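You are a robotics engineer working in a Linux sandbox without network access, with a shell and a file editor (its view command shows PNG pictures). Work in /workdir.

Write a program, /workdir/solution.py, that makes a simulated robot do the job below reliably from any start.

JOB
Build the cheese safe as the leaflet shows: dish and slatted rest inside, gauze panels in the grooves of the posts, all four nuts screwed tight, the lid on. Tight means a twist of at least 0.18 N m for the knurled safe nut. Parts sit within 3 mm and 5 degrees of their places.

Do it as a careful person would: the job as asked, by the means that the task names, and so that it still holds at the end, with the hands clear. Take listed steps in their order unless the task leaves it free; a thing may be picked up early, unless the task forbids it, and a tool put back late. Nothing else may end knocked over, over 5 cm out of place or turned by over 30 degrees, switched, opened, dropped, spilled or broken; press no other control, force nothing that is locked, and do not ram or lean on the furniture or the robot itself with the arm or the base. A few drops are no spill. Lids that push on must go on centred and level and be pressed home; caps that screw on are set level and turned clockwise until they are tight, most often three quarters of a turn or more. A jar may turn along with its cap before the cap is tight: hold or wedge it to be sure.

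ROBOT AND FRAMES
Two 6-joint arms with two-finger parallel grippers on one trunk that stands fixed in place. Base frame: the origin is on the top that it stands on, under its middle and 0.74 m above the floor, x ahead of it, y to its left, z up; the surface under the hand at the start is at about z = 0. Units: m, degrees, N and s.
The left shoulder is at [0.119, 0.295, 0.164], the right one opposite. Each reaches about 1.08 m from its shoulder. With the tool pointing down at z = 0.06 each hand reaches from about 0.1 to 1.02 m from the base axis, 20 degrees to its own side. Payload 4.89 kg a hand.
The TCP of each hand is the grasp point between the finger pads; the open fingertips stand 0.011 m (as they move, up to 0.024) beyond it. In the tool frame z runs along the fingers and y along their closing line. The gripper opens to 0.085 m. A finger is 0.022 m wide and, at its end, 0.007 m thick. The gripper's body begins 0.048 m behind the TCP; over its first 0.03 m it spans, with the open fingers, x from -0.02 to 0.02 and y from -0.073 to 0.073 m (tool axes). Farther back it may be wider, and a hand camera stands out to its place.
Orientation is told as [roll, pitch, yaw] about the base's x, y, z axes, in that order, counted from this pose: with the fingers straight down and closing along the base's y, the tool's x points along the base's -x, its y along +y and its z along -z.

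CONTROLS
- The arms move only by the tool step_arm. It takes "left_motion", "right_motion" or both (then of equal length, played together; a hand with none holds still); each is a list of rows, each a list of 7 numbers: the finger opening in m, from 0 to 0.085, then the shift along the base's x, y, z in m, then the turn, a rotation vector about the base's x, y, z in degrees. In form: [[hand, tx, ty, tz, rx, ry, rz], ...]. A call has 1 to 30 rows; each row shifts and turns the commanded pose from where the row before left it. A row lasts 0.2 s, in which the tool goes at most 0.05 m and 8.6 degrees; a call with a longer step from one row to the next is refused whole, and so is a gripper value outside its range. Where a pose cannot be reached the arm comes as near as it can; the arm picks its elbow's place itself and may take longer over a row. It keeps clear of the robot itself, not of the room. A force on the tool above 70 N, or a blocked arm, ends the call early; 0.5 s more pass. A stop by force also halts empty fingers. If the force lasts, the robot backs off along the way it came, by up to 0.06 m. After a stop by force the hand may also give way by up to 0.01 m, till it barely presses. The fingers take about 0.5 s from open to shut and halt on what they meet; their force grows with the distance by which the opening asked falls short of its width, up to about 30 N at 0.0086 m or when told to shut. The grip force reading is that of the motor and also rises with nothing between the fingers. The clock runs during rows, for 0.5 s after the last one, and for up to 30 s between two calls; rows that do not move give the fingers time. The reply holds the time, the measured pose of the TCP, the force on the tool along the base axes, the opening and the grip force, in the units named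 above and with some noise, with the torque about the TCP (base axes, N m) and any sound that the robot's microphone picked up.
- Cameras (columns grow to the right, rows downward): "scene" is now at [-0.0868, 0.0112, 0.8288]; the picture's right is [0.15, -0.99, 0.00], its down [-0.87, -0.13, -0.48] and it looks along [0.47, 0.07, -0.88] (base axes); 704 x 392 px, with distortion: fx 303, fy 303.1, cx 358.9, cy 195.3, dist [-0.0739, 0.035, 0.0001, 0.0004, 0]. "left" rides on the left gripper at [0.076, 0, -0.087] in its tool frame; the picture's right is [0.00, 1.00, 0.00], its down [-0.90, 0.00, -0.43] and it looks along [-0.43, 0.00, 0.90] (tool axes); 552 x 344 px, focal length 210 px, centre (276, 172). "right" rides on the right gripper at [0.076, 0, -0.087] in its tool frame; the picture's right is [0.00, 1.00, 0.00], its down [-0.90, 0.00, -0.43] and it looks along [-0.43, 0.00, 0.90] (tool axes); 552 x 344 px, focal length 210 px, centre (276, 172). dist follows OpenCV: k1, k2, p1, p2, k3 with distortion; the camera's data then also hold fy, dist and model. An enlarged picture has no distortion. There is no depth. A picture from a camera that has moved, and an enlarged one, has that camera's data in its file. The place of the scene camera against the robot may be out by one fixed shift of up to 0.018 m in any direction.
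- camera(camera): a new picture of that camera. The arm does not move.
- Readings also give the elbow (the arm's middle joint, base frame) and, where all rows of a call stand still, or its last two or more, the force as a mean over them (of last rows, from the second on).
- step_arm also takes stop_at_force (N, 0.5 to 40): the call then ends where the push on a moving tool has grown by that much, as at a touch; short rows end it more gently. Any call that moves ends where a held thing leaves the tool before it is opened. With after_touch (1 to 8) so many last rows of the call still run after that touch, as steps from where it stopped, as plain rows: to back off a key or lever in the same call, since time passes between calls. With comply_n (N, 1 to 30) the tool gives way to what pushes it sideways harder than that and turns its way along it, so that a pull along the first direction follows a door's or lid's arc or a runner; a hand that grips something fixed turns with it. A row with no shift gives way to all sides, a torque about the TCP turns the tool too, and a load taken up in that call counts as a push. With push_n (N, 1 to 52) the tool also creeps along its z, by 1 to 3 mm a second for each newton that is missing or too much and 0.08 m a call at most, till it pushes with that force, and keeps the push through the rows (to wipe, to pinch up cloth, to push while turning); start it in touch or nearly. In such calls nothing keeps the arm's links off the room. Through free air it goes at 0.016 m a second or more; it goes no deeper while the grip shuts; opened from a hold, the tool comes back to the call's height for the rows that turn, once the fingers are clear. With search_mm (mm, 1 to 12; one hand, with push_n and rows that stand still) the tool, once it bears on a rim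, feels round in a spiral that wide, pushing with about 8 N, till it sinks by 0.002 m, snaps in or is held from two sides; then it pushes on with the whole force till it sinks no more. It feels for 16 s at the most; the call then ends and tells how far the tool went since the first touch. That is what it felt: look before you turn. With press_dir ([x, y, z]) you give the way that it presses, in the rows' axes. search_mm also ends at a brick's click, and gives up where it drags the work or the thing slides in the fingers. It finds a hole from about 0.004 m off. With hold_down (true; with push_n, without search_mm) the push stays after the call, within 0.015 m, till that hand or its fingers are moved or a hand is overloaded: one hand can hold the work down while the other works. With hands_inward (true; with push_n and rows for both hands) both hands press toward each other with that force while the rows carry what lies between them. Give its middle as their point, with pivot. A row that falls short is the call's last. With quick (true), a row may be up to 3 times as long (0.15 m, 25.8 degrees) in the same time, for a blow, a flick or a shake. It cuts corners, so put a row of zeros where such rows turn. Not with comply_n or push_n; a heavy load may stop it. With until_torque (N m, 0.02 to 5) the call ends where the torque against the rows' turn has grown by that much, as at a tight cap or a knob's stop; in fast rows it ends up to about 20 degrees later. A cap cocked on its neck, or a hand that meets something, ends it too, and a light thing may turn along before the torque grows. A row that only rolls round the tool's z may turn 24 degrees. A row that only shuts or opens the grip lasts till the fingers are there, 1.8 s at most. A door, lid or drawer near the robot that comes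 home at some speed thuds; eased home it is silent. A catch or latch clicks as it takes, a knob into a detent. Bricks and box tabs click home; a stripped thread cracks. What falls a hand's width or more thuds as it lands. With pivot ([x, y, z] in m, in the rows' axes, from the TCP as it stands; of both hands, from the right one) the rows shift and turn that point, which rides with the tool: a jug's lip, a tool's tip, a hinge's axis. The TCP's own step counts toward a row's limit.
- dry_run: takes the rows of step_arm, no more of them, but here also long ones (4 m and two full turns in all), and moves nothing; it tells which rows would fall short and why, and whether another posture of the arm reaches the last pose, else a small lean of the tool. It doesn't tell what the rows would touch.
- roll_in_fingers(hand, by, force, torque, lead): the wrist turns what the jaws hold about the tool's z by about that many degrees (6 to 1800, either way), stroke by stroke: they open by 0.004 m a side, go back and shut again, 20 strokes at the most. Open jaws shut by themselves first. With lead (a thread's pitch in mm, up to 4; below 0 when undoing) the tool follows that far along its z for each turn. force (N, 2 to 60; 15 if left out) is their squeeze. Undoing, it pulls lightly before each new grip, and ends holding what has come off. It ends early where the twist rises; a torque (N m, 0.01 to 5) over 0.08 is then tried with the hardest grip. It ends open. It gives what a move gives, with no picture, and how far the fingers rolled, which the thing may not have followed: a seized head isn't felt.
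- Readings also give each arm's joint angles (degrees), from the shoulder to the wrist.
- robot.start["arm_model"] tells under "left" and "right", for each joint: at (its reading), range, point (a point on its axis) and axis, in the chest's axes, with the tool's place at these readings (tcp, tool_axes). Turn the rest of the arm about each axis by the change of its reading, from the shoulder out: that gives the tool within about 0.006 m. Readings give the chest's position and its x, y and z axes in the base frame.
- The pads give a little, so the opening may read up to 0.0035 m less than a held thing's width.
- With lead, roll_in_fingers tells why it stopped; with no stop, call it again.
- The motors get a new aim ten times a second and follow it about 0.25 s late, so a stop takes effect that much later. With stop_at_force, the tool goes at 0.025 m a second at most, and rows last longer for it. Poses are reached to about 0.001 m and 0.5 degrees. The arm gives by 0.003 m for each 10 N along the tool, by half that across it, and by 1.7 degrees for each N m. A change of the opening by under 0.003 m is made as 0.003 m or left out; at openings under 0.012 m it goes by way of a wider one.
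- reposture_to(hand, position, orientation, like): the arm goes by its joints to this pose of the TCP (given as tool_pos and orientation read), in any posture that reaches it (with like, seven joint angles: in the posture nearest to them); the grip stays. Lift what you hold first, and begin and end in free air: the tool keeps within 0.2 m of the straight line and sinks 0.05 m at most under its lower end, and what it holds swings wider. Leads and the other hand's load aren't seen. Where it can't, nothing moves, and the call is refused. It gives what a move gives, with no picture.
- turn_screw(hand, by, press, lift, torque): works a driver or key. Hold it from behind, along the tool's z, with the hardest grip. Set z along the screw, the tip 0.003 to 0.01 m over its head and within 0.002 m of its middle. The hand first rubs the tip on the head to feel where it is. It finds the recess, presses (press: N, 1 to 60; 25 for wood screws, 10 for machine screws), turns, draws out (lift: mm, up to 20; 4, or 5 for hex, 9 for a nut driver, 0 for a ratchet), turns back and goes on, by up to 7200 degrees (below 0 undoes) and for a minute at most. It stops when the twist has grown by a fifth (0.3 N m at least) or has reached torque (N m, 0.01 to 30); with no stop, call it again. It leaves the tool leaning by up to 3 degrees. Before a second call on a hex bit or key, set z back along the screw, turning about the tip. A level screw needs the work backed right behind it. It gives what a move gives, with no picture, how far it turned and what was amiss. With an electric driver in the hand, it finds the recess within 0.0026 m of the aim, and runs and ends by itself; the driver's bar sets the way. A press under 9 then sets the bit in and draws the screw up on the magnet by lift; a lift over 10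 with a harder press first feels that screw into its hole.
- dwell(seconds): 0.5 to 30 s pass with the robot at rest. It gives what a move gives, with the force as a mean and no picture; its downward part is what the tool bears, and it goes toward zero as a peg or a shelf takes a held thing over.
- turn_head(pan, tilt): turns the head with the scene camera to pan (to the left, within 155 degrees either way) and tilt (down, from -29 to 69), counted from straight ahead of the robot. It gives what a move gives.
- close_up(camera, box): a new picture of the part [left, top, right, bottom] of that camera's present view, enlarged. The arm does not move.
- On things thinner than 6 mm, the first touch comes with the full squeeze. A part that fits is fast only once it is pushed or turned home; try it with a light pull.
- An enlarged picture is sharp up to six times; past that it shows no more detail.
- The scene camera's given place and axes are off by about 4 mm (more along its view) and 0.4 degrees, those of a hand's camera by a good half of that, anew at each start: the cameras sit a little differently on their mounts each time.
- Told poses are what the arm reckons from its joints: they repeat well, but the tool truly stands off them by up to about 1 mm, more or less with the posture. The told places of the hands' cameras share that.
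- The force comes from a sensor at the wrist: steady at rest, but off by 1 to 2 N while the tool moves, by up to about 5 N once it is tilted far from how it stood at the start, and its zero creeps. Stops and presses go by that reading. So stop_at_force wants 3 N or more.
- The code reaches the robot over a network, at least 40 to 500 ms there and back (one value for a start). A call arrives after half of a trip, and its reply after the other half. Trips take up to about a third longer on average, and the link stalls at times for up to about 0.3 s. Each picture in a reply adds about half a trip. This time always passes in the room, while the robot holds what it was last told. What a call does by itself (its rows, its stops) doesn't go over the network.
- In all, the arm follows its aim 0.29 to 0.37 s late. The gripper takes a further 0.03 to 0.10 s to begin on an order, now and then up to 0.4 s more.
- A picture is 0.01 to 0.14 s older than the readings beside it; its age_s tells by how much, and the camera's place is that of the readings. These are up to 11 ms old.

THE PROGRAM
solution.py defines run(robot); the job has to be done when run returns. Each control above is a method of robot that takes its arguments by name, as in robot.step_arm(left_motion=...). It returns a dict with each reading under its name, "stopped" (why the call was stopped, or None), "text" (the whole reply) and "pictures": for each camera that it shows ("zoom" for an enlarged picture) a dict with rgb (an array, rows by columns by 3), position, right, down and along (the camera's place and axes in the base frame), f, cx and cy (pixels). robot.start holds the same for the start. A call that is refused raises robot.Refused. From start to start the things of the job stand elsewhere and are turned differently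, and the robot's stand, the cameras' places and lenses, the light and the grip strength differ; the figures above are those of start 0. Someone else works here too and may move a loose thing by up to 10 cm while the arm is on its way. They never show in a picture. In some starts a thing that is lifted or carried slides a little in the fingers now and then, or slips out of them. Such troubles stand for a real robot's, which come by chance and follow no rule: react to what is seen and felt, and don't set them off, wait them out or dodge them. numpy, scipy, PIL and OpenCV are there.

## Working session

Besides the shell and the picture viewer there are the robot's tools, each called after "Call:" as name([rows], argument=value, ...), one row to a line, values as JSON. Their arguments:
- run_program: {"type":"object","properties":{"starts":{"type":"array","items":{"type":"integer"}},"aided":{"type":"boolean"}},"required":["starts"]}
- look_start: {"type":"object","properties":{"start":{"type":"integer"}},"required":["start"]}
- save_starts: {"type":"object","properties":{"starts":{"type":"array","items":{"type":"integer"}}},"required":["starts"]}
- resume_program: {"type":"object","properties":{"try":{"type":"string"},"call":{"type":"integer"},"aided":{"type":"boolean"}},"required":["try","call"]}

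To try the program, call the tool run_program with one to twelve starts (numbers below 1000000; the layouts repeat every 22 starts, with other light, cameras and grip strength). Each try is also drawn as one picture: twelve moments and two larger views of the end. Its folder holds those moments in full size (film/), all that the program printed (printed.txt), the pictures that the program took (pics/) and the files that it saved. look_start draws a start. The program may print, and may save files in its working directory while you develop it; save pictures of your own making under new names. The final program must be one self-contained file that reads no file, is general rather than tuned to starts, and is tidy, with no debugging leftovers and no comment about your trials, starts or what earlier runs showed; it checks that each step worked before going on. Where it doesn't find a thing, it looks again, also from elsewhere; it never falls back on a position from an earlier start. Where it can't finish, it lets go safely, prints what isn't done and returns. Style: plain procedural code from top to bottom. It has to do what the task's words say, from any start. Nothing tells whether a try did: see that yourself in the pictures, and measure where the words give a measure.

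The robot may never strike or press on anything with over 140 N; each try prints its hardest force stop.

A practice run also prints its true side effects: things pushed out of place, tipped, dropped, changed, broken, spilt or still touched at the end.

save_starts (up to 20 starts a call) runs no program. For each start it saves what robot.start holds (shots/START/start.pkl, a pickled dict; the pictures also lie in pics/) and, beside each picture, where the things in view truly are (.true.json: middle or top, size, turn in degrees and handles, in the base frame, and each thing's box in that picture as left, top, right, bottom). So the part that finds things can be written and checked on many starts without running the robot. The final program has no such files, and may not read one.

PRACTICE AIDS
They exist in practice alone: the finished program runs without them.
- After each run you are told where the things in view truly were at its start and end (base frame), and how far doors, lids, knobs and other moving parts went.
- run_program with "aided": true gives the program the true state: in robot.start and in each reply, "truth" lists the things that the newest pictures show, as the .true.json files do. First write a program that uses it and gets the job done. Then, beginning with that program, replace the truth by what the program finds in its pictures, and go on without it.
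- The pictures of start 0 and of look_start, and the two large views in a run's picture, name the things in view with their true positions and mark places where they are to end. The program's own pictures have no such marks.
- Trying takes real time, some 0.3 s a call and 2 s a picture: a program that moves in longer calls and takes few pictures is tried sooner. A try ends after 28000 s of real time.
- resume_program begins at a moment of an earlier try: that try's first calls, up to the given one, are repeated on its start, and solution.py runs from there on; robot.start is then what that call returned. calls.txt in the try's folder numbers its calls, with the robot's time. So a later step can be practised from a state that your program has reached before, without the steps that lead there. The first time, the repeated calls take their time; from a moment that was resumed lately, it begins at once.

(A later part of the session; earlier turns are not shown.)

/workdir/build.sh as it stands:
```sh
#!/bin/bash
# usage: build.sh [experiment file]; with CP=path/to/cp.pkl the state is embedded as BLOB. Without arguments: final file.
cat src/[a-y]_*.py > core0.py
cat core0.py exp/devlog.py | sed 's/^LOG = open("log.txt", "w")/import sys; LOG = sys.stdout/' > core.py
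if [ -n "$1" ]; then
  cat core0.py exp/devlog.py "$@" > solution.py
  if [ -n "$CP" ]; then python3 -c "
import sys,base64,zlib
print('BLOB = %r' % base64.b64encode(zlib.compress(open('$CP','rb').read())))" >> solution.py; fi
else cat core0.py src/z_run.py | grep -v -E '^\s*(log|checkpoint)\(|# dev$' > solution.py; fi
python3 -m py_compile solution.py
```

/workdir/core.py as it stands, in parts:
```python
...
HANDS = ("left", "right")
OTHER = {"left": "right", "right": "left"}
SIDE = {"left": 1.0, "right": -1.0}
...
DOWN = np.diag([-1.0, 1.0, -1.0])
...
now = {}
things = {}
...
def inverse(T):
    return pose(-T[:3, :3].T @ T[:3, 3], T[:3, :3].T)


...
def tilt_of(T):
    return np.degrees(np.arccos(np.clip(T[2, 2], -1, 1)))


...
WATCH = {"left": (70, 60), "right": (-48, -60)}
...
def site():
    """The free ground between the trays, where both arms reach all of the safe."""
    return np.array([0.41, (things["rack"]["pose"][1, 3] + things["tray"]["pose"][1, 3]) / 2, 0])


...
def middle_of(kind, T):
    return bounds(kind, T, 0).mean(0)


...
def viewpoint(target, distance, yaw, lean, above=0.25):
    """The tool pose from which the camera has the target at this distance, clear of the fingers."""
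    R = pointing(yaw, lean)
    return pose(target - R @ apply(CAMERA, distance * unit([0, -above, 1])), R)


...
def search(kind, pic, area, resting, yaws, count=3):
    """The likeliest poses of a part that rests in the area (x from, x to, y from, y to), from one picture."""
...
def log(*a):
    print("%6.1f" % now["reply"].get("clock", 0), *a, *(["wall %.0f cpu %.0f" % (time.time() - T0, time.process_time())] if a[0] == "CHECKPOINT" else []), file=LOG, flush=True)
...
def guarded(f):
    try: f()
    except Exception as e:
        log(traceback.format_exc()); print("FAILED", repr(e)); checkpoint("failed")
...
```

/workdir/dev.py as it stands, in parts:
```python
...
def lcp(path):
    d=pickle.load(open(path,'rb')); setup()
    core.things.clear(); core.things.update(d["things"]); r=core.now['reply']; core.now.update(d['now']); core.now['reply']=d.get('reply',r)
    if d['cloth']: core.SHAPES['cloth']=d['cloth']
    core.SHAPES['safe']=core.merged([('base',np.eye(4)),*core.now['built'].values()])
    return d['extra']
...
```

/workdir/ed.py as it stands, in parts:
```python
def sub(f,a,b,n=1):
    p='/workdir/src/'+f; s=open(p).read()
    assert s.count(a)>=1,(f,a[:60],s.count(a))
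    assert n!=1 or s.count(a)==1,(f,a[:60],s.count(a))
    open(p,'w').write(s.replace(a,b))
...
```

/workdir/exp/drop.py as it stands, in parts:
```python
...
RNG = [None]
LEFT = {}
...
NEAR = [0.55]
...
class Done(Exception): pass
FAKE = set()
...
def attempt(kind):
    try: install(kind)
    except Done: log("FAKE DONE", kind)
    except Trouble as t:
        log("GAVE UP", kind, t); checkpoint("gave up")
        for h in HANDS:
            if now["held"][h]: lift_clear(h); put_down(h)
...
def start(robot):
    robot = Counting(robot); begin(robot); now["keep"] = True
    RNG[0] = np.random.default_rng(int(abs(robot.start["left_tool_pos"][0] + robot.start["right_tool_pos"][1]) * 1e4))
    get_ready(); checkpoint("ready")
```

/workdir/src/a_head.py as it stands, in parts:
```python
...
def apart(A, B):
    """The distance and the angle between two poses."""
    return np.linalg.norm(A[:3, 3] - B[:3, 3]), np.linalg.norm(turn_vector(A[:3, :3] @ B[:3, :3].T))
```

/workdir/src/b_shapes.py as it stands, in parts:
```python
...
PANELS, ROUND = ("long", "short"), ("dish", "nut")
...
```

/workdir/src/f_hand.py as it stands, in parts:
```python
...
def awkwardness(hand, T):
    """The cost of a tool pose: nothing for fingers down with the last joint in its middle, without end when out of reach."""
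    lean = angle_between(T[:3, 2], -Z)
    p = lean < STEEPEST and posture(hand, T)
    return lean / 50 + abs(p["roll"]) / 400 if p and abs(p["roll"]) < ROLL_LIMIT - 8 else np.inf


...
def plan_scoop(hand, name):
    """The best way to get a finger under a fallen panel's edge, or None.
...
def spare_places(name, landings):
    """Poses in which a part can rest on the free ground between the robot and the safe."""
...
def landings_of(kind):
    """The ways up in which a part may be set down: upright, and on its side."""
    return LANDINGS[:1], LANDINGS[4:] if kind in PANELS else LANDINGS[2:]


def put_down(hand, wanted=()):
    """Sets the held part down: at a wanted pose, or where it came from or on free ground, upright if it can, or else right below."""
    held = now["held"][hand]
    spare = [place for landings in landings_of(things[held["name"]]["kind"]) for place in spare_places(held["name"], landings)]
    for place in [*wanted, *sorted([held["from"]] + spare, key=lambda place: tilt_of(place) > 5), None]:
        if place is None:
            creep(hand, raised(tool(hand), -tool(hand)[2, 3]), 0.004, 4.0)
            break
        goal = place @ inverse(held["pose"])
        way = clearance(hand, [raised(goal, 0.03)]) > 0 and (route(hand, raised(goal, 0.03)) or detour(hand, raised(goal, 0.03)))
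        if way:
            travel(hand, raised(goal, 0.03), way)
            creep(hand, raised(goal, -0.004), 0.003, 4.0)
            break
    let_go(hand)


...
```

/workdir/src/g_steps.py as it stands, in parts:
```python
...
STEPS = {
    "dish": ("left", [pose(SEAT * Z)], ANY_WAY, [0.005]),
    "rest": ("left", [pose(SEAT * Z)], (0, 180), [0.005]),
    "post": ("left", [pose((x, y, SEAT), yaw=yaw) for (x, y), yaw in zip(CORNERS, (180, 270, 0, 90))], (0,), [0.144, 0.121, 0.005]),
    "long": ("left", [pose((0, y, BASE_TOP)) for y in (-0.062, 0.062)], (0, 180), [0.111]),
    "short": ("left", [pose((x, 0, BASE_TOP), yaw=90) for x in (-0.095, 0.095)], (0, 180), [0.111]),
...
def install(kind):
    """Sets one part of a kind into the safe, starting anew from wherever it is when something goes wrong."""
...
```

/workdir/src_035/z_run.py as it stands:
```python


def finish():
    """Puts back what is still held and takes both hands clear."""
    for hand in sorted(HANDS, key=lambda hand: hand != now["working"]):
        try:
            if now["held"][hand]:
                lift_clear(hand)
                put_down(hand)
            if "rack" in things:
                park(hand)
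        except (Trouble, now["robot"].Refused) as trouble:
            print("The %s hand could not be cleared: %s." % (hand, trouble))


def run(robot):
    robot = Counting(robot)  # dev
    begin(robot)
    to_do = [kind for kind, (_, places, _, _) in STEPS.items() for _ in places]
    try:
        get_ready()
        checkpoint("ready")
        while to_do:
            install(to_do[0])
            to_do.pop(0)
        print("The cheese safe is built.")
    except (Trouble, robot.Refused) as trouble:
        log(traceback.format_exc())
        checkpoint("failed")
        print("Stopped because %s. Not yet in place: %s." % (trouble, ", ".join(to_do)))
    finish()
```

```bash
cd /workdir && python3 - <<'E'
from ed import *
sub('f_hand.py','''    spare = [place for landings in landings_of(things[held["name"]]["kind"]) for place in spare_places(held["name"], landings)]
    for place in [*wanted, *sorted([held["from"]] + spare, key=lambda place: tilt_of(place) > 5), None]:
''','''    spare = [place for landings in landings_of(things[held["name"]]["kind"]) for place in spare_places(held["name"], landings)]
    spare.sort(key=lambda place: awkwardness(hand, place @ inverse(held["pose"])) + 2 * (tilt_of(place) > 5))
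    for place in [*wanted, *[held["from"]] * (tilt_of(held["from"]) < 5), *spare, None]:
''')
E
./build.sh src/z_run.py
cat > t32.py <<'E'
import sys,glob,time,re
from dev import *
from core import *
class R:
    def dry_run(s,**k): return {'text':'ok'}
cases=[]
for d in sys.argv[1:]:
    last=None
    for l in open(d+'/log.txt'):
        m=re.search(r'CHECKPOINT stuck (\w+ \d+) call (\d+)',l)
        if m and m[1]!=last: last=m[1]; cases.append((d+'/cp_%s.pkl'%m[2],m[1]))
for cp,name in cases:
  for rm in (0,1):
    lcp(cp); now.update(robot=R(),leeway=0.0,missed=0,chance=np.random.default_rng(0)); things['rack']['kind']='stand'
    if rm:
        for n in [n for n in things if things[n]['kind'] in ('post','dish','rest')]: things.pop(n)
    T=things[name]['pose']; t=time.time()
    print(cp[5:],name,np.round(middle_of(things[name]['kind'],T),3),'tilt %.0f'%tilt_of(T),'rack',np.round(things['rack']['pose'][:2,3],2))
    for hand in HANDS:
        goal=viewpoint(site() + 0.15 * Z, 0.44, WATCH[OTHER[hand]][0], 52)
        now['reply'][OTHER[hand]+'_tool_pos']=goal[:3,3]; now['reply'][OTHER[hand]+'_orientation']=Rotation.from_matrix(goal[:3,:3]@DOWN).as_euler('xyz',degrees=True)
        now['reply'][hand+'_tool_pos']=[0.45,site()[1]+SIDE[hand]*.15,0.35]; now['reply'][hand+'_orientation']=[0,0,0]
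        now['width'][hand]=0.03
        if plan_scoop(hand,name): break
    else: print('   NONE')
    print('   %.1f s'%(time.time()-t))
E
python3 t32.py runs/035_start{177,179,222,233,234,235,236,238,239,240,241} 2>&1 | cut -c1-170
```

```text
035_start177/cp_310.pkl short 3 [0.423 0.178 0.021] tilt 79 rack [0.33 0.38]
 590.5 scoop plan short 3 cost 2.13 [32.7 0.0 124.4 | 180.0 0.0 0.0] under [421.1 117.6 53.3 | 44.9 7.2 26.4] lift [-0.013  0.041  0.052]
   0.8 s
035_start177/cp_310.pkl short 3 [0.423 0.178 0.021] tilt 79 rack [0.33 0.38]
 590.5 scoop plan short 3 cost 2.13 [32.7 0.0 124.4 | 180.0 0.0 0.0] under [421.1 117.6 53.3 | 44.9 7.2 26.4] lift [-0.013  0.041  0.052]
/workdir/t32.py:24: UserWarning: Gimbal lock detected. Setting third angle to zero since it is not possible to uniquely determine all angles.
  if plan_scoop(hand,name): break
   0.8 s
035_start177/cp_374.pkl short 2 [0.248 0.319 0.022] tilt 86 rack [0.33 0.38]
 678.5 scoop plan short 2 cost 2.69 [69.9 0.0 70.8 | 180.0 90.0 0.0] under [262.8 262.2 42.0 | 55.0 -4.2 -0.1] lift [-0.004  0.032  0.058]
   0.9 s
035_start177/cp_374.pkl short 2 [0.248 0.319 0.022] tilt 86 rack [0.33 0.38]
 678.5 scoop plan short 2 cost 2.69 [69.9 0.0 70.8 | 180.0 90.0 0.0] under [262.8 262.2 42.0 | 55.0 -4.2 -0.1] lift [-0.004  0.032  0.058]
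   1.0 s
035_start179/cp_311.pkl short 3 [0.412 0.46  0.021] tilt 85 rack [0.38 0.39]
   NONE
   2.1 s
035_start179/cp_311.pkl short 3 [0.412 0.46  0.021] tilt 85 rack [0.38 0.39]
   NONE
   2.0 s
035_start179/cp_375.pkl short 2 [0.409 0.18  0.021] tilt 76 rack [0.38 0.39]
 733.0 scoop plan short 2 cost 1.39 [0.0 0.0 124.4 | 180.0 0.0 180.0] under [432.8 133.2 52.8 | 44.9 5.3 23.9] lift [-0.013  0.039  0.046]
   0.4 s
035_start179/cp_375.pkl short 2 [0.409 0.18  0.021] tilt 76 rack [0.38 0.39]
 733.0 scoop plan short 2 cost 1.39 [0.0 0.0 124.4 | 180.0 0.0 180.0] under [432.8 133.2 52.8 | 44.9 5.3 23.9] lift [-0.013  0.039  0.046]
   0.4 s
035_start222/cp_308.pkl short 3 [0.266 0.556 0.054] tilt 49 rack [0.33 0.48]
 596.6 scoop plan short 3 cost 2.07 [-64.9 0.0 54.5 | 180.0 -90.0 0.0] under [276.3 609.3 65.7 | -55.1 41.3 -0.3] lift [ 0.042 -0.032  0.043]
   0.3 s
035_start222/cp_308.pkl short 3 [0.266 0.556 0.054] tilt 49 rack [0.33 0.48]
 596.6 scoop plan short 3 cost 2.07 [-64.9 0.0 54.5 | 180.0 -90.0 0.0] under [276.3 609.3 65.7 | -55.1 41.3 -0.3] lift [ 0.042 -0.032  0.043]
   0.3 s
035_start222/cp_397.pkl short 2 [0.249 0.421 0.023] tilt 89 rack [0.33 0.48]
 741.7 scoop plan short 2 cost 2.68 [69.9 0.0 70.8 | 180.0 90.0 0.0] under [265.1 363.8 40.3 | 55.0 -0.7 0.4] lift [-0.001  0.032  0.06 ]
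   0.9 s
035_start222/cp_397.pkl short 2 [0.249 0.421 0.023] tilt 89 rack [0.33 0.48]
 741.7 scoop plan short 2 cost 2.68 [69.9 0.0 70.8 | 180.0 90.0 0.0] under [265.1 363.8 40.3 | 55.0 -0.7 0.4] lift [-0.001  0.032  0.06 ]
   0.9 s
035_start233/cp_186.pkl short 3 [0.266 0.554 0.054] tilt 50 rack [0.33 0.49]
 360.4 scoop plan short 3 cost 2.04 [-64.9 0.0 54.5 | 180.0 -90.0 0.0] under [276.3 606.7 65.4 | -55.0 40.2 -0.1] lift [ 0.04  -0.032  0.044]
   0.2 s
035_start233/cp_186.pkl short 3 [0.266 0.554 0.054] tilt 50 rack [0.33 0.49]
 360.4 scoop plan short 3 cost 2.04 [-64.9 0.0 54.5 | 180.0 -90.0 0.0] under [276.3 606.7 65.4 | -55.0 40.2 -0.1] lift [ 0.04  -0.032  0.044]
   0.2 s
035_start234/cp_406.pkl long 1 [0.48  0.487 0.042] tilt 71 rack [0.33 0.49]
 772.3 scoop plan long 1 cost 1.33 [-52.5 0.0 119.4 | 180.0 0.0 0.0] under [523.9 543.5 72.8 | 45.0 1.3 93.7] lift [-0.038 -0.002  0.038]
   0.3 s
035_start234/cp_406.pkl long 1 [0.48  0.487 0.042] tilt 71 rack [0.33 0.49]
 772.3 scoop plan long 1 cost 0.73 [0.0 0.0 119.4 | 180.0 0.0 0.0] under [527.3 491.1 74.0 | 45.0 1.3 93.7] lift [-0.038 -0.002  0.038]
   0.2 s
035_start235/cp_351.pkl short 2 [0.284 0.222 0.021] tilt 89 rack [0.38 0.29]
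   NONE
   2.6 s
035_start235/cp_351.pkl short 2 [0.284 0.222 0.021] tilt 89 rack [0.38 0.29]
   NONE
   2.6 s
035_start236/cp_317.pkl short 3 [0.342 0.404 0.024] tilt 87 rack [0.38 0.33]
 548.4 scoop plan short 3 cost 2.24 [-64.9 0.0 70.8 | -0.0 90.0 0.0] under [357.8 456.4 39.8 | -55.0 -3.2 -0.3] lift [-0.004 -0.032  0.058]
   0.6 s
035_start236/cp_317.pkl short 3 [0.342 0.404 0.024] tilt 87 rack [0.38 0.33]
 548.4 scoop plan short 3 cost 2.24 [-64.9 0.0 70.8 | -0.0 90.0 0.0] under [357.8 456.4 39.8 | -55.0 -3.2 -0.3] lift [-0.004 -0.032  0.058]
   0.6 s
035_start238/cp_391.pkl short 2 [0.365 0.322 0.021] tilt 86 rack [0.38 0.44]
   NONE
   1.8 s
035_start238/cp_391.pkl short 2 [0.365 0.322 0.021] tilt 86 rack [0.38 0.44]
 802.5 scoop plan short 2 cost 2.71 [-69.9 0.0 70.8 | 180.0 -90.0 0.0] under [357.9 372.3 54.3 | 35.0 4.3 -155.8] lift [ 0.018 -0.052  0.056]
   1.0 s
035_start239/cp_357.pkl short 2 [0.25  0.213 0.022] tilt 89 rack [0.33 0.28]
 704.2 scoop plan short 2 cost 2.75 [69.9 0.0 70.8 | 180.0 90.0 0.0] under [266.0 156.0 40.1 | 55.0 -1.1 -0.2] lift [-0.001  0.032  0.06 ]
   0.8 s
035_start239/cp_357.pkl short 2 [0.25  0.213 0.022] tilt 89 rack [0.33 0.28]
 704.2 scoop plan short 2 cost 2.75 [69.9 0.0 70.8 | 180.0 90.0 0.0] under [266.0 156.0 40.1 | 55.0 -1.1 -0.2] lift [-0.001  0.032  0.06 ]
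   0.7 s
035_start240/cp_360.pkl long 1 [0.501 0.385 0.035] tilt 63 rack [0.33 0.39]
 739.8 scoop plan long 1 cost 1.74 [-26.2 0.0 127.4 | 180.0 0.0 0.0] under [548.9 409.2 79.8 | 35.0 -0.5 87.8] lift [-0.047  0.002  0.036]
   0.7 s
035_start240/cp_360.pkl long 1 [0.501 0.385 0.035] tilt 63 rack [0.33 0.39]
 739.8 scoop plan long 1 cost 0.94 [-26.2 0.0 119.4 | 180.0 0.0 0.0] under [544.3 409.4 73.3 | 35.0 -0.5 87.8] lift [-0.047  0.002  0.036]
   0.4 s
035_start241/cp_311.pkl short 3 [0.223 0.403 0.061] tilt 38 rack [0.28 0.33]
   NONE
   1.0 s
035_start241/cp_311.pkl short 3 [0.223 0.403 0.061] tilt 38 rack [0.28 0.33]
 549.1 scoop plan short 3 cost 3.03 [-64.9 0.0 70.8 | 180.0 -90.0 0.0] under [224.3 449.5 82.1 | -35.1 52.3 -0.1] lift [ 0.071 -0.058  0.051]
   0.8 s
```

```bash
cd /workdir && cat > exp/p2.py <<'E'
DROPS = {}
_drop = drop
def drop(hand, goal):
    if now["reply"]["clock"] < 500: _drop(hand, goal)
_set_in = set_in
def set_in(name):
    if now["reply"]["clock"] > 690: raise Done()
    if things[name]["kind"] not in PANELS and LEFT.get(name) == 0 and tilt_of(things[name]["pose"]) < 5: raise Done()
    return _set_in(name)
def run(robot):
    def body():
        start(robot); rng = RNG[0]; keep = dict(STEPS)
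        real = rng.random() < 0.4
        kind = "short" if real or rng.random() < 0.4 else "long"
        log("MODE", real, kind)
        if real:
            spot_ = STEPS[kind][1][rng.integers(2)]
            STEPS["post"] = (keep["post"][0], [p for p in keep["post"][1] if apart(p, spot_)[0] < 0.11], *keep["post"][2:])
            STEPS[kind] = (keep[kind][0], [spot_], *keep[kind][2:])
            install("post"); install("post")
        else: FAKE.update(PANELS)
        DROPS.update({kind: 1 if real else 2, "nut": 1, "dish": 1, "rest": 1}); FAKE.update(("nut", "dish", "rest")); NEAR[0] = 0.8
        attempt(kind)
        NEAR[0] = 0.5
        for k in rng.permutation(["nut", "nut", "dish", "rest"]):
            if now["reply"]["clock"] < 480:
                LEFT.clear(); attempt(str(k))
    guarded(body)
E
./build.sh exp/drop.py exp/p2.py
```

```text
(no output)
```

Call:
run_program(starts=[186,177,179,222,233,234,235,236,238,239,240,241], aided=true)

```text
start 186: the program ran to its end; ended at 459 s after 212 calls; force stops 0; side effects: cs short1 is still touched; picture: runs/036_start186/film.png
truly, at the start (base frame, m): cheese safe base middle [0.211, 0.13, 0.08], turned 81.0 degrees; grooved safe post middle [0.275, 0.584, 0.066], turned 90.0 degrees; grooved safe post middle [0.275, 0.518, 0.066], turned 90.0 degrees; grooved safe post middle [0.275, 0.452, 0.066], turned 90.0 degrees; grooved safe post middle [0.275, 0.386, 0.066], turned 90.0 degrees; long gauze panel middle [0.425, 0.485, 0.063], turned -90.0 degrees; long gauze panel middle [0.49, 0.485, 0.063], turned -90.0 degrees; short gauze panel middle [0.355, 0.554, 0.063], turned -90.0 degrees; short gauze panel middle [0.355, 0.416, 0.063], turned -90.0 degrees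; little vinegar dish middle [0.596, 0.342, 0.014], turned 166.0 degrees; slatted cheese rest middle [0.638, 0.572, 0.026], turned 64.0 degrees; safe top frame middle [0.436, -0.185, 0.024], turned -90.0 degrees; cheese safe lid middle [0.292, -0.133, 0.03], turned -90.0 degrees; knurled safe nut middle [0.15, -0.145, 0.009], turned 36.0 degrees; knurled safe nut middle [0.244, -0.313, 0.017], turned -121.0 degrees; knurled safe nut middle [0.313, -0.253, 0.017], turned 44.0 degrees
truly, at the end (base frame, m): cheese safe base middle [0.409, 0.151, 0.08], turned 90.0 degrees; grooved safe post middle [0.278, 0.594, 0.066], turned 89.0 degrees; grooved safe post middle [0.276, 0.538, 0.067], turned 89.0 degrees; grooved safe post middle [0.348, 0.055, 0.073], turned 1.0 degrees; grooved safe post middle [0.472, 0.056, 0.073], turned 90.0 degrees; long gauze panel middle [0.425, 0.491, 0.063], turned -91.0 degrees; long gauze panel middle [0.49, 0.489, 0.063], turned -91.0 degrees; short gauze panel middle [0.358, 0.573, 0.063], turned -92.0 degrees; short gauze panel middle [0.316, 0.487, 0.183], turned -79.0 degrees; little vinegar dish middle [0.596, 0.342, 0.014], turned 166.0 degrees; slatted cheese rest middle [0.638, 0.572, 0.026], turned 64.0 degrees; safe top frame middle [0.436, -0.185, 0.024], turned -90.0 degrees; cheese safe lid middle [0.292, -0.133, 0.03], turned -90.0 degrees; knurled safe nut middle [0.15, -0.145, 0.009], turned 36.0 degrees; knurled safe nut middle [0.244, -0.313, 0.017], turned -121.0 degrees; knurled safe nut middle [0.313, -0.253, 0.017], turned 44.0 degrees
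solution.py:1573: UserWarning: Gimbal lock detected. Setting third angle to zero since it is not possible to uniquely determine all angles.
  plan = plan_scoop(hand, name)
FAILED TypeError("can't multiply sequence by non-int of type 'numpy.bool'")

start 177: the program ran to its end; ended at 236 s after 112 calls; force stops 0; side effects: cs long0 is still touched; picture: runs/036_start177/film.png
truly, at the start (base frame, m): cheese safe base middle [0.186, 0.068, 0.08], turned -67.0 degrees; grooved safe post middle [0.225, 0.484, 0.066], turned 90.0 degrees; grooved safe post middle [0.225, 0.418, 0.066], turned 90.0 degrees; grooved safe post middle [0.225, 0.352, 0.066], turned 90.0 degrees; grooved safe post middle [0.225, 0.286, 0.066], turned 90.0 degrees; long gauze panel middle [0.375, 0.385, 0.063], turned -90.0 degrees; long gauze panel middle [0.44, 0.385, 0.063], turned -90.0 degrees; short gauze panel middle [0.305, 0.454, 0.063], turned -90.0 degrees; short gauze panel middle [0.305, 0.316, 0.063], turned -90.0 degrees; little vinegar dish middle [0.551, 0.24, 0.014], turned 110.0 degrees; slatted cheese rest middle [0.602, 0.5, 0.026], turned 86.0 degrees; safe top frame middle [0.386, -0.285, 0.024], turned -90.0 degrees; cheese safe lid middle [0.242, -0.233, 0.03], turned -90.0 degrees; knurled safe nut middle [0.215, -0.399, 0.017], turned -90.0 degrees; knurled safe nut middle [0.271, -0.347, 0.017], turned -90.0 degrees; knurled safe nut middle [0.26, -0.416, 0.017], turned 38.0 degrees
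truly, at the end (base frame, m): cheese safe base middle [0.41, 0.049, 0.079], turned -90.0 degrees; grooved safe post middle [0.225, 0.484, 0.066], turned 90.0 degrees; grooved safe post middle [0.225, 0.418, 0.066], turned 90.0 degrees; grooved safe post middle [0.225, 0.352, 0.066], turned 90.0 degrees; grooved safe post middle [0.225, 0.286, 0.066], turned 90.0 degrees; long gauze panel middle [0.381, 0.389, 0.098], turned -90.0 degrees; long gauze panel middle [0.44, 0.385, 0.063], turned -90.0 degrees; short gauze panel middle [0.305, 0.454, 0.063], turned -90.0 degrees; short gauze panel middle [0.305, 0.316, 0.063], turned -90.0 degrees; little vinegar dish middle [0.551, 0.24, 0.014], turned 110.0 degrees; slatted cheese rest middle [0.602, 0.5, 0.026], turned 86.0 degrees; safe top frame middle [0.386, -0.285, 0.024], turned -90.0 degrees; cheese safe lid middle [0.242, -0.233, 0.03], turned -90.0 degrees; knurled safe nut middle [0.096, -0.29, 0.009], turned -128.0 degrees; knurled safe nut middle [0.215, -0.399, 0.017], turned -90.0 degrees; knurled safe nut middle [0.271, -0.347, 0.017], turned -90.0 degrees
FAILED TypeError("can't multiply sequence by non-int of type 'numpy.bool'")

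start 179: the program ran to its end; ended at 727 s after 363 calls; force stops 0; side effects: none; picture: runs/036_start179/film.png
truly, at the start (base frame, m): cheese safe base middle [0.201, 0.06, 0.08], turned 99.0 degrees; grooved safe post middle [0.275, 0.484, 0.066], turned 90.0 degrees; grooved safe post middle [0.275, 0.418, 0.066], turned 90.0 degrees; grooved safe post middle [0.275, 0.352, 0.066], turned 90.0 degrees; grooved safe post middle [0.275, 0.286, 0.066], turned 90.0 degrees; long gauze panel middle [0.425, 0.385, 0.063], turned -90.0 degrees; long gauze panel middle [0.49, 0.385, 0.063], turned -90.0 degrees; short gauze panel middle [0.355, 0.454, 0.063], turned -90.0 degrees; short gauze panel middle [0.355, 0.316, 0.063], turned -90.0 degrees; little vinegar dish middle [0.635, 0.269, 0.018], turned -9.0 degrees; slatted cheese rest middle [0.65, 0.484, 0.026], turned -117.0 degrees; safe top frame middle [0.436, -0.285, 0.024], turned -90.0 degrees; cheese safe lid middle [0.292, -0.233, 0.03], turned -90.0 degrees; knurled safe nut middle [0.265, -0.399, 0.017], turned -90.0 degrees; knurled safe nut middle [0.321, -0.347, 0.017], turned -90.0 degrees; knurled safe nut middle [0.321, -0.399, 0.017], turned -90.0 degrees
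truly, at the end (base frame, m): cheese safe base middle [0.409, 0.051, 0.08], turned 91.0 degrees; grooved safe post middle [0.318, 0.492, 0.066], turned 69.0 degrees; grooved safe post middle [0.294, 0.431, 0.066], turned 69.0 degrees; grooved safe post middle [0.346, 0.146, 0.073], turned -89.0 degrees; grooved safe post middle [0.47, 0.147, 0.073], turned -179.0 degrees; long gauze panel middle [0.427, 0.345, 0.063], turned -112.0 degrees; long gauze panel middle [0.489, 0.325, 0.063], turned -112.0 degrees; short gauze panel middle [0.382, 0.438, 0.063], turned -112.0 degrees; short gauze panel middle [0.277, 0.325, 0.022], turned -111.0 degrees; little vinegar dish middle [0.638, 0.264, 0.018], turned -13.0 degrees; slatted cheese rest middle [0.655, 0.483, 0.026], turned -113.0 degrees; safe top frame middle [0.436, -0.285, 0.024], turned -90.0 degrees; cheese safe lid middle [0.292, -0.233, 0.03], turned -90.0 degrees; knurled safe nut middle [0.099, -0.274, 0.009], turned -4.0 degrees; knurled safe nut middle [0.265, -0.399, 0.017], turned -90.0 degrees; knurled safe nut middle [0.321, -0.347, 0.017], turned -90.0 degrees
solution.py:1573: UserWarning: Gimbal lock detected. Setting third angle to zero since it is not possible to uniquely determine all angles.
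  plan = plan_scoop(hand, name)

start 222: the program ran to its end; ended at 614 s after 278 calls; force stops 0; side effects: none; picture: runs/036_start222/film.png
truly, at the start (base frame, m): cheese safe base middle [0.21, 0.177, 0.08], turned -27.0 degrees; grooved safe post middle [0.225, 0.584, 0.066], turned 90.0 degrees; grooved safe post middle [0.225, 0.518, 0.066], turned 90.0 degrees; grooved safe post middle [0.225, 0.452, 0.066], turned 90.0 degrees; grooved safe post middle [0.225, 0.386, 0.066], turned 90.0 degrees; long gauze panel middle [0.375, 0.485, 0.063], turned -90.0 degrees; long gauze panel middle [0.44, 0.485, 0.063], turned -90.0 degrees; short gauze panel middle [0.305, 0.554, 0.063], turned -90.0 degrees; short gauze panel middle [0.305, 0.416, 0.063], turned -90.0 degrees; little vinegar dish middle [0.562, 0.373, 0.018], turned 34.0 degrees; slatted cheese rest middle [0.576, 0.61, 0.022], turned 140.0 degrees; safe top frame middle [0.386, -0.185, 0.024], turned -90.0 degrees; cheese safe lid middle [0.242, -0.133, 0.03], turned -90.0 degrees; knurled safe nut middle [0.146, -0.157, 0.009], turned -39.0 degrees; knurled safe nut middle [0.215, -0.299, 0.017], turned -90.0 degrees; knurled safe nut middle [0.271, -0.247, 0.017], turned -90.0 degrees
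truly, at the end (base frame, m): cheese safe base middle [0.41, 0.147, 0.08], turned -89.0 degrees; grooved safe post middle [0.225, 0.584, 0.066], turned 90.0 degrees; grooved safe post middle [0.225, 0.518, 0.066], turned 90.0 degrees; grooved safe post middle [0.349, 0.051, 0.073], turned 1.0 degrees; grooved safe post middle [0.473, 0.053, 0.073], turned 91.0 degrees; long gauze panel middle [0.375, 0.485, 0.063], turned -90.0 degrees; long gauze panel middle [0.44, 0.485, 0.063], turned -90.0 degrees; short gauze panel middle [0.305, 0.554, 0.063], turned -90.0 degrees; short gauze panel middle [0.412, 0.052, 0.076], turned -179.0 degrees; little vinegar dish middle [0.556, 0.334, 0.013], turned -26.0 degrees; slatted cheese rest middle [0.576, 0.61, 0.022], turned 140.0 degrees; safe top frame middle [0.386, -0.185, 0.024], turned -90.0 degrees; cheese safe lid middle [0.242, -0.133, 0.03], turned -90.0 degrees; knurled safe nut middle [0.146, -0.157, 0.009], turned -39.0 degrees; knurled safe nut middle [0.215, -0.299, 0.017], turned -90.0 degrees; knurled safe nut middle [0.271, -0.247, 0.017], turned -90.0 degrees

start 233: the program ran to its end; ended at 435 s after 226 calls; force stops 0; side effects: cs post3 is still touched; cs short0 is still touched; picture: runs/036_start233/film.png
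truly, at the start (base frame, m): cheese safe base middle [0.251, 0.161, 0.08], turned -124.0 degrees; long gauze panel middle [0.375, 0.485, 0.063], turned -90.0 degrees; long gauze panel middle [0.44, 0.485, 0.063], turned -90.0 degrees; short gauze panel middle [0.305, 0.554, 0.063], turned -90.0 degrees; short gauze panel middle [0.305, 0.416, 0.063], turned -90.0 degrees; little vinegar dish middle [0.566, 0.367, 0.018], turned 29.0 degrees; slatted cheese rest middle [0.601, 0.56, 0.027], turned 107.0 degrees; safe top frame middle [0.386, -0.185, 0.024], turned -90.0 degrees; cheese safe lid middle [0.242, -0.133, 0.03], turned -90.0 degrees; knurled safe nut middle [0.197, -0.255, 0.017], turned 10.0 degrees; knurled safe nut middle [0.215, -0.299, 0.017], turned -90.0 degrees; knurled safe nut middle [0.256, -0.248, 0.017], turned 43.0 degrees; knurled safe nut middle [0.271, -0.299, 0.017], turned -90.0 degrees; safe shelf board middle [0.54, 0.485, 0.004], turned -90.0 degrees; safe panel board middle [0.33, 0.485, 0.01], turned -90.0 degrees; cheese safe leaflet middle [0.577, -0.26, 0.133], turned -90.0 degrees
truly, at the end (base frame, m): cheese safe base middle [0.41, 0.15, 0.079], turned -90.0 degrees; grooved safe post middle [0.227, 0.589, 0.066], turned 89.0 degrees; grooved safe post middle [0.226, 0.523, 0.066], turned 89.0 degrees; grooved safe post middle [0.215, 0.458, 0.067], turned 89.0 degrees; grooved safe post middle [0.215, 0.401, 0.068], turned 87.0 degrees; long gauze panel middle [0.375, 0.488, 0.063], turned -91.0 degrees; long gauze panel middle [0.44, 0.487, 0.063], turned -91.0 degrees; short gauze panel middle [0.311, 0.549, 0.098], turned -91.0 degrees; short gauze panel middle [0.266, 0.423, 0.055], turned -91.0 degrees; little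 vinegar dish middle [0.566, 0.367, 0.018], turned 29.0 degrees; slatted cheese rest middle [0.601, 0.56, 0.027], turned 107.0 degrees; safe top frame middle [0.386, -0.185, 0.024], turned -90.0 degrees; cheese safe lid middle [0.242, -0.133, 0.03], turned -90.0 degrees; knurled safe nut middle [0.197, -0.255, 0.017], turned 10.0 degrees; knurled safe nut middle [0.215, -0.299, 0.017], turned -90.0 degrees; knurled safe nut middle [0.256, -0.248, 0.017], turned 43.0 degrees
FAILED TypeError("can't multiply sequence by non-int of type 'numpy.bool'")

start 234: the program ran to its end; ended at 726 s after 363 calls; force stops 0; side effects: none; picture: runs/036_start234/film.png
truly, at the start (base frame, m): cheese safe base middle [0.224, 0.12, 0.08], turned 59.0 degrees; grooved safe post middle [0.225, 0.584, 0.066], turned 90.0 degrees; grooved safe post middle [0.225, 0.518, 0.066], turned 90.0 degrees; grooved safe post middle [0.225, 0.452, 0.066], turned 90.0 degrees; grooved safe post middle [0.225, 0.386, 0.066], turned 90.0 degrees; long gauze panel middle [0.375, 0.485, 0.063], turned -90.0 degrees; long gauze panel middle [0.44, 0.485, 0.063], turned -90.0 degrees; short gauze panel middle [0.305, 0.554, 0.063], turned -90.0 degrees; short gauze panel middle [0.305, 0.416, 0.063], turned -90.0 degrees; little vinegar dish middle [0.595, 0.341, 0.018], turned 24.0 degrees; slatted cheese rest middle [0.563, 0.453, 0.03], turned 91.0 degrees; safe top frame middle [0.386, -0.185, 0.024], turned -90.0 degrees; cheese safe lid middle [0.242, -0.133, 0.03], turned -90.0 degrees; knurled safe nut middle [0.204, -0.335, 0.013], turned -4.0 degrees; knurled safe nut middle [0.37, -0.34, 0.013], turned 180.0 degrees; knurled safe nut middle [0.271, -0.299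, 0.017], turned -90.0 degrees
truly, at the end (base frame, m): cheese safe base middle [0.41, 0.149, 0.08], turned 89.0 degrees; grooved safe post middle [0.232, 0.582, 0.066], turned 91.0 degrees; grooved safe post middle [0.234, 0.516, 0.066], turned 91.0 degrees; grooved safe post middle [0.236, 0.45, 0.066], turned 91.0 degrees; grooved safe post middle [0.237, 0.384, 0.066], turned 91.0 degrees; long gauze panel middle [0.379, 0.486, 0.063], turned -89.0 degrees; long gauze panel middle [0.39, 0.478, 0.062], turned -89.0 degrees; short gauze panel middle [0.319, 0.554, 0.063], turned -89.0 degrees; short gauze panel middle [0.323, 0.416, 0.063], turned -89.0 degrees; little vinegar dish middle [0.595, 0.341, 0.018], turned 24.0 degrees; slatted cheese rest middle [0.563, 0.453, 0.03], turned 91.0 degrees; safe top frame middle [0.386, -0.185, 0.024], turned -90.0 degrees; cheese safe lid middle [0.242, -0.133, 0.03], turned -90.0 degrees; knurled safe nut middle [0.079, -0.22, 0.009], turned -10.0 degrees; knurled safe nut middle [0.204, -0.335, 0.013], turned -4.0 degrees; knurled safe nut middle [0.37, -0.34, 0.013], turned 180.0 degrees

start 235: the program ran to its end; ended at 434 s after 214 calls; force stops 0; side effects: cs long1 is still touched; picture: runs/036_start235/film.png
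truly, at the start (base frame, m): cheese safe base middle [0.216, -0.039, 0.08], turned 122.0 degrees; grooved safe post middle [0.275, 0.384, 0.066], turned 90.0 degrees; grooved safe post middle [0.275, 0.318, 0.066], turned 90.0 degrees; grooved safe post middle [0.275, 0.252, 0.066], turned 90.0 degrees; grooved safe post middle [0.275, 0.186, 0.066], turned 90.0 degrees; long gauze panel middle [0.425, 0.285, 0.063], turned -90.0 degrees; long gauze panel middle [0.49, 0.285, 0.063], turned -90.0 degrees; short gauze panel middle [0.355, 0.354, 0.063], turned -90.0 degrees; short gauze panel middle [0.355, 0.216, 0.063], turned -90.0 degrees; little vinegar dish middle [0.563, 0.163, 0.018], turned 159.0 degrees; slatted cheese rest middle [0.627, 0.386, 0.026], turned -31.0 degrees; safe top frame middle [0.436, -0.385, 0.024], turned -90.0 degrees; cheese safe lid middle [0.292, -0.333, 0.03], turned -90.0 degrees; knurled safe nut middle [0.16, -0.379, 0.009], turned 120.0 degrees; knurled safe nut middle [0.275, -0.491, 0.017], turned 19.0 degrees; knurled safe nut middle [0.39, -0.236, 0.009], turned 86.0 degrees
truly, at the end (base frame, m): cheese safe base middle [0.41, -0.047, 0.08], turned 90.0 degrees; grooved safe post middle [0.275, 0.384, 0.066], turned 90.0 degrees; grooved safe post middle [0.275, 0.318, 0.066], turned 90.0 degrees; grooved safe post middle [0.275, 0.252, 0.066], turned 90.0 degrees; grooved safe post middle [0.275, 0.186, 0.066], turned 90.0 degrees; long gauze panel middle [0.268, -0.004, 0.016], turned -133.0 degrees; long gauze panel middle [0.404, 0.285, 0.148], turned -93.0 degrees; short gauze panel middle [0.355, 0.354, 0.063], turned -90.0 degrees; short gauze panel middle [0.355, 0.216, 0.063], turned -90.0 degrees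; little vinegar dish middle [0.563, 0.163, 0.018], turned 159.0 degrees; slatted cheese rest middle [0.627, 0.386, 0.026], turned -31.0 degrees; safe top frame middle [0.436, -0.385, 0.024], turned -90.0 degrees; cheese safe lid middle [0.292, -0.333, 0.03], turned -90.0 degrees; knurled safe nut middle [0.16, -0.379, 0.009], turned 120.0 degrees; knurled safe nut middle [0.275, -0.491, 0.017], turned 19.0 degrees; knurled safe nut middle [0.39, -0.236, 0.009], turned 86.0 degrees
FAILED TypeError("can't multiply sequence by non-int of type 'numpy.bool'")

start 236: the program ran to its end; ended at 504 s after 250 calls; force stops 0; side effects: cs dish is still touched; picture: runs/036_start236/film.png
truly, at the start (base frame, m): cheese safe base middle [0.209, 0.025, 0.08], turned -36.0 degrees; grooved safe post middle [0.275, 0.434, 0.066], turned 90.0 degrees; grooved safe post middle [0.275, 0.368, 0.066], turned 90.0 degrees; grooved safe post middle [0.275, 0.302, 0.066], turned 90.0 degrees; grooved safe post middle [0.275, 0.236, 0.066], turned 90.0 degrees; long gauze panel middle [0.425, 0.335, 0.063], turned -90.0 degrees; long gauze panel middle [0.49, 0.335, 0.063], turned -90.0 degrees; short gauze panel middle [0.355, 0.404, 0.063], turned -90.0 degrees; short gauze panel middle [0.355, 0.266, 0.063], turned -90.0 degrees; little vinegar dish middle [0.624, 0.193, 0.014], turned -49.0 degrees; slatted cheese rest middle [0.627, 0.381, 0.03], turned -98.0 degrees; safe top frame middle [0.436, -0.335, 0.024], turned -90.0 degrees; cheese safe lid middle [0.292, -0.283, 0.03], turned -90.0 degrees; knurled safe nut middle [0.149, -0.321, 0.009], turned 179.0 degrees; knurled safe nut middle [0.234, -0.479, 0.01], turned 87.0 degrees;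 knurled safe nut middle [0.321, -0.397, 0.017], turned -90.0 degrees
truly, at the end (base frame, m): cheese safe base middle [0.41, 0.0, 0.08], turned -89.0 degrees; grooved safe post middle [0.275, 0.434, 0.066], turned 90.0 degrees; grooved safe post middle [0.274, 0.368, 0.066], turned 90.0 degrees; grooved safe post middle [0.274, 0.302, 0.066], turned 90.0 degrees; grooved safe post middle [0.274, 0.236, 0.066], turned 90.0 degrees; long gauze panel middle [0.424, 0.335, 0.063], turned -90.0 degrees; long gauze panel middle [0.484, 0.337, 0.063], turned -90.0 degrees; short gauze panel middle [0.354, 0.404, 0.063], turned -90.0 degrees; short gauze panel middle [0.354, 0.266, 0.063], turned -90.0 degrees; little vinegar dish middle [0.624, 0.193, 0.049], turned -49.0 degrees; slatted cheese rest middle [0.635, 0.384, 0.03], turned -89.0 degrees; safe top frame middle [0.436, -0.335, 0.024], turned -90.0 degrees; cheese safe lid middle [0.292, -0.283, 0.03], turned -90.0 degrees; knurled safe nut middle [0.149, -0.321, 0.009], turned 179.0 degrees; knurled safe nut middle [0.374, -0.308, 0.039], turned 118.0 degrees; knurled safe nut middle [0.321, -0.397, 0.017], turned -90.0 degrees
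FAILED TypeError("can't multiply sequence by non-int of type 'numpy.bool'")

start 238: the program ran to its end; ended at 412 s after 196 calls; force stops 0; side effects: cs short0 is still touched; picture: runs/036_start238/film.png
truly, at the start (base frame, m): cheese safe base middle [0.192, 0.136, 0.08], turned -97.0 degrees; grooved safe post middle [0.275, 0.534, 0.066], turned 90.0 degrees; grooved safe post middle [0.275, 0.468, 0.066], turned 90.0 degrees; grooved safe post middle [0.275, 0.402, 0.066], turned 90.0 degrees; grooved safe post middle [0.275, 0.336, 0.066], turned 90.0 degrees; long gauze panel middle [0.425, 0.435, 0.063], turned -90.0 degrees; long gauze panel middle [0.49, 0.435, 0.063], turned -90.0 degrees; short gauze panel middle [0.355, 0.504, 0.063], turned -90.0 degrees; short gauze panel middle [0.355, 0.366, 0.063], turned -90.0 degrees; little vinegar dish middle [0.617, 0.346, 0.018], turned -118.0 degrees; slatted cheese rest middle [0.622, 0.565, 0.026], turned 17.0 degrees; safe top frame middle [0.436, -0.235, 0.024], turned -90.0 degrees; cheese safe lid middle [0.292, -0.183, 0.03], turned -90.0 degrees; knurled safe nut middle [0.162, -0.219, 0.009], turned -120.0 degrees; knurled safe nut middle [0.259, -0.361, 0.017], turned -39.0 degrees; knurled safe nut middle [0.44, -0.09, 0.01], turned 63.0 degrees
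truly, at the end (base frame, m): cheese safe base middle [0.409, 0.102, 0.08], turned -90.0 degrees; grooved safe post middle [0.275, 0.534, 0.066], turned 90.0 degrees; grooved safe post middle [0.275, 0.468, 0.066], turned 90.0 degrees; grooved safe post middle [0.275, 0.402, 0.066], turned 90.0 degrees; grooved safe post middle [0.265, 0.337, 0.067], turned 90.0 degrees; long gauze panel middle [0.425, 0.435, 0.063], turned -90.0 degrees; long gauze panel middle [0.49, 0.435, 0.063], turned -90.0 degrees; short gauze panel middle [0.356, 0.504, 0.098], turned -90.0 degrees; short gauze panel middle [0.346, 0.338, 0.023], turned -101.0 degrees; little vinegar dish middle [0.617, 0.346, 0.018], turned -118.0 degrees; slatted cheese rest middle [0.622, 0.565, 0.026], turned 17.0 degrees; safe top frame middle [0.436, -0.235, 0.024], turned -90.0 degrees; cheese safe lid middle [0.292, -0.183, 0.03], turned -90.0 degrees; knurled safe nut middle [0.162, -0.219, 0.009], turned -120.0 degrees; knurled safe nut middle [0.259, -0.361, 0.017], turned -39.0 degrees; knurled safe nut middle [0.44, -0.09, 0.01], turned 63.0 degrees
FAILED TypeError("can't multiply sequence by non-int of type 'numpy.bool'")

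start 239: the program ran to its end; ended at 358 s after 170 calls; force stops 0; side effects: cs short1 is still touched; picture: runs/036_start239/film.png
truly, at the start (base frame, m): cheese safe base middle [0.293, -0.094, 0.08], turned 155.0 degrees; grooved safe post middle [0.225, 0.384, 0.066], turned 90.0 degrees; grooved safe post middle [0.225, 0.318, 0.066], turned 90.0 degrees; grooved safe post middle [0.225, 0.252, 0.066], turned 90.0 degrees; grooved safe post middle [0.225, 0.186, 0.066], turned 90.0 degrees; long gauze panel middle [0.375, 0.285, 0.063], turned -90.0 degrees; long gauze panel middle [0.44, 0.285, 0.063], turned -90.0 degrees; short gauze panel middle [0.305, 0.354, 0.063], turned -90.0 degrees; short gauze panel middle [0.305, 0.216, 0.063], turned -90.0 degrees; little vinegar dish middle [0.583, 0.165, 0.018], turned 176.0 degrees; slatted cheese rest middle [0.577, 0.284, 0.03], turned 83.0 degrees; safe top frame middle [0.386, -0.385, 0.024], turned -90.0 degrees; cheese safe lid middle [0.242, -0.333, 0.03], turned -90.0 degrees; knurled safe nut middle [0.191, -0.494, 0.017], turned -124.0 degrees; knurled safe nut middle [0.271, -0.447, 0.017], turned -90.0 degrees; knurled safe nut middle [0.271, -0.499, 0.017], turned -90.0 degrees
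truly, at the end (base frame, m): cheese safe base middle [0.409, -0.051, 0.08], turned 91.0 degrees; grooved safe post middle [0.226, 0.389, 0.066], turned 90.0 degrees; grooved safe post middle [0.226, 0.323, 0.066], turned 90.0 degrees; grooved safe post middle [0.473, -0.145, 0.073], turned 91.0 degrees; grooved safe post middle [0.348, -0.147, 0.073], turned 1.0 degrees; long gauze panel middle [0.376, 0.289, 0.063], turned -90.0 degrees; long gauze panel middle [0.441, 0.288, 0.063], turned -90.0 degrees; short gauze panel middle [0.306, 0.358, 0.063], turned -90.0 degrees; short gauze panel middle [0.246, 0.252, 0.089], turned -88.0 degrees; little vinegar dish middle [0.583, 0.165, 0.018], turned 176.0 degrees; slatted cheese rest middle [0.577, 0.284, 0.03], turned 83.0 degrees; safe top frame middle [0.386, -0.385, 0.024], turned -90.0 degrees; cheese safe lid middle [0.242, -0.333, 0.03], turned -90.0 degrees; knurled safe nut middle [0.144, -0.313, 0.009], turned -102.0 degrees; knurled safe nut middle [0.191, -0.494, 0.017], turned -124.0 degrees; knurled safe nut middle [0.271, -0.447, 0.017], turned -90.0 degrees
solution.py:1573: UserWarning: Gimbal lock detected. Setting third angle to zero since it is not possible to uniquely determine all angles.
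  plan = plan_scoop(hand, name)
FAILED TypeError("can't multiply sequence by non-int of type 'numpy.bool'")

start 240: the program ran to its end; ended at 703 s after 339 calls; force stops 0; side effects: none; picture: runs/036_start240/film.png
truly, at the start (base frame, m): grooved safe post middle [0.225, 0.484, 0.066], turned 90.0 degrees; grooved safe post middle [0.225, 0.418, 0.066], turned 90.0 degrees; grooved safe post middle [0.225, 0.352, 0.066], turned 90.0 degrees; long gauze panel middle [0.375, 0.385, 0.063], turned -90.0 degrees; long gauze panel middle [0.44, 0.385, 0.063], turned -90.0 degrees; short gauze panel middle [0.305, 0.454, 0.063], turned -90.0 degrees; short gauze panel middle [0.305, 0.316, 0.063], turned -90.0 degrees; little vinegar dish middle [0.61, 0.303, 0.018], turned 0.0 degrees; slatted cheese rest middle [0.587, 0.422, 0.026], turned 89.0 degrees; safe top frame middle [0.386, -0.285, 0.024], turned -90.0 degrees; cheese safe lid middle [0.242, -0.233, 0.03], turned -90.0 degrees; knurled safe nut middle [0.134, -0.22, 0.009], turned -178.0 degrees; knurled safe nut middle [0.215, -0.399, 0.017], turned -90.0 degrees; knurled safe nut middle [0.271, -0.347, 0.017], turned -90.0 degrees; knurled safe nut middle [0.271, -0.399, 0.017], turned -90.0 degrees; cheese safe leaflet middle [0.577, -0.36, 0.133], turned -90.0 degrees
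truly, at the end (base frame, m): cheese safe base middle [0.409, 0.052, 0.08], turned -89.0 degrees; grooved safe post middle [0.225, 0.484, 0.066], turned 90.0 degrees; grooved safe post middle [0.225, 0.418, 0.066], turned 90.0 degrees; grooved safe post middle [0.225, 0.352, 0.066], turned 90.0 degrees; grooved safe post middle [0.225, 0.286, 0.066], turned 90.0 degrees; long gauze panel middle [0.409, 0.387, 0.058], turned -90.0 degrees; long gauze panel middle [0.446, 0.385, 0.063], turned -90.0 degrees; short gauze panel middle [0.305, 0.454, 0.063], turned -90.0 degrees; short gauze panel middle [0.305, 0.316, 0.063], turned -90.0 degrees; little vinegar dish middle [0.61, 0.303, 0.018], turned 0.0 degrees; slatted cheese rest middle [0.587, 0.422, 0.026], turned 89.0 degrees; safe top frame middle [0.386, -0.285, 0.024], turned -90.0 degrees; cheese safe lid middle [0.242, -0.233, 0.03], turned -90.0 degrees; knurled safe nut middle [0.134, -0.22, 0.009], turned -178.0 degrees; knurled safe nut middle [0.215, -0.399, 0.017], turned -90.0 degrees; knurled safe nut middle [0.271, -0.347, 0.017], turned -90.0 degrees

start 241: the program ran to its end; ended at 700 s after 464 calls; force stops 0; side effects: none; picture: runs/036_start241/film.png
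truly, at the start (base frame, m): cheese safe base middle [0.193, -0.013, 0.08], turned -92.0 degrees; grooved safe post middle [0.175, 0.368, 0.066], turned 90.0 degrees; grooved safe post middle [0.175, 0.302, 0.066], turned 90.0 degrees; grooved safe post middle [0.175, 0.236, 0.066], turned 90.0 degrees; long gauze panel middle [0.325, 0.335, 0.063], turned -90.0 degrees; long gauze panel middle [0.39, 0.335, 0.063], turned -90.0 degrees; short gauze panel middle [0.255, 0.404, 0.063], turned -90.0 degrees; short gauze panel middle [0.255, 0.266, 0.063], turned -90.0 degrees; little vinegar dish middle [0.555, 0.202, 0.017], turned -57.0 degrees; slatted cheese rest middle [0.543, 0.373, 0.03], turned -74.0 degrees; safe top frame middle [0.336, -0.335, 0.024], turned -90.0 degrees; cheese safe lid middle [0.192, -0.283, 0.03], turned -90.0 degrees; knurled safe nut middle [0.179, -0.465, 0.017], turned -83.0 degrees; knurled safe nut middle [0.221, -0.397, 0.017], turned -90.0 degrees; knurled safe nut middle [0.221, -0.449, 0.017], turned -90.0 degrees; cheese safe leaflet middle [0.527, -0.41, 0.133], turned -90.0 degrees
truly, at the end (base frame, m): cheese safe base middle [0.41, -0.001, 0.08], turned -90.0 degrees; grooved safe post middle [0.175, 0.434, 0.066], turned 90.0 degrees; grooved safe post middle [0.175, 0.368, 0.066], turned 90.0 degrees; grooved safe post middle [0.175, 0.302, 0.066], turned 91.0 degrees; grooved safe post middle [0.175, 0.236, 0.066], turned 90.0 degrees; long gauze panel middle [0.442, 0.213, 0.016], turned -130.0 degrees; long gauze panel middle [0.429, 0.328, 0.022], turned -81.0 degrees; short gauze panel middle [0.255, 0.404, 0.063], turned -90.0 degrees; short gauze panel middle [0.255, 0.266, 0.063], turned -90.0 degrees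; little vinegar dish middle [0.556, 0.2, 0.016], turned -56.0 degrees; slatted cheese rest middle [0.544, 0.373, 0.03], turned -74.0 degrees; safe top frame middle [0.336, -0.335, 0.024], turned -90.0 degrees; cheese safe lid middle [0.192, -0.283, 0.03], turned -90.0 degrees; knurled safe nut middle [0.071, -0.288, 0.009], turned 57.0 degrees; knurled safe nut middle [0.179, -0.465, 0.017], turned -83.0 degrees; knurled safe nut middle [0.221, -0.397, 0.017], turned -90.0 degrees
solution.py:1573: UserWarning: Gimbal lock detected. Setting third angle to zero since it is not possible to uniquely determine all angles.
  plan = plan_scoop(hand, name)
```

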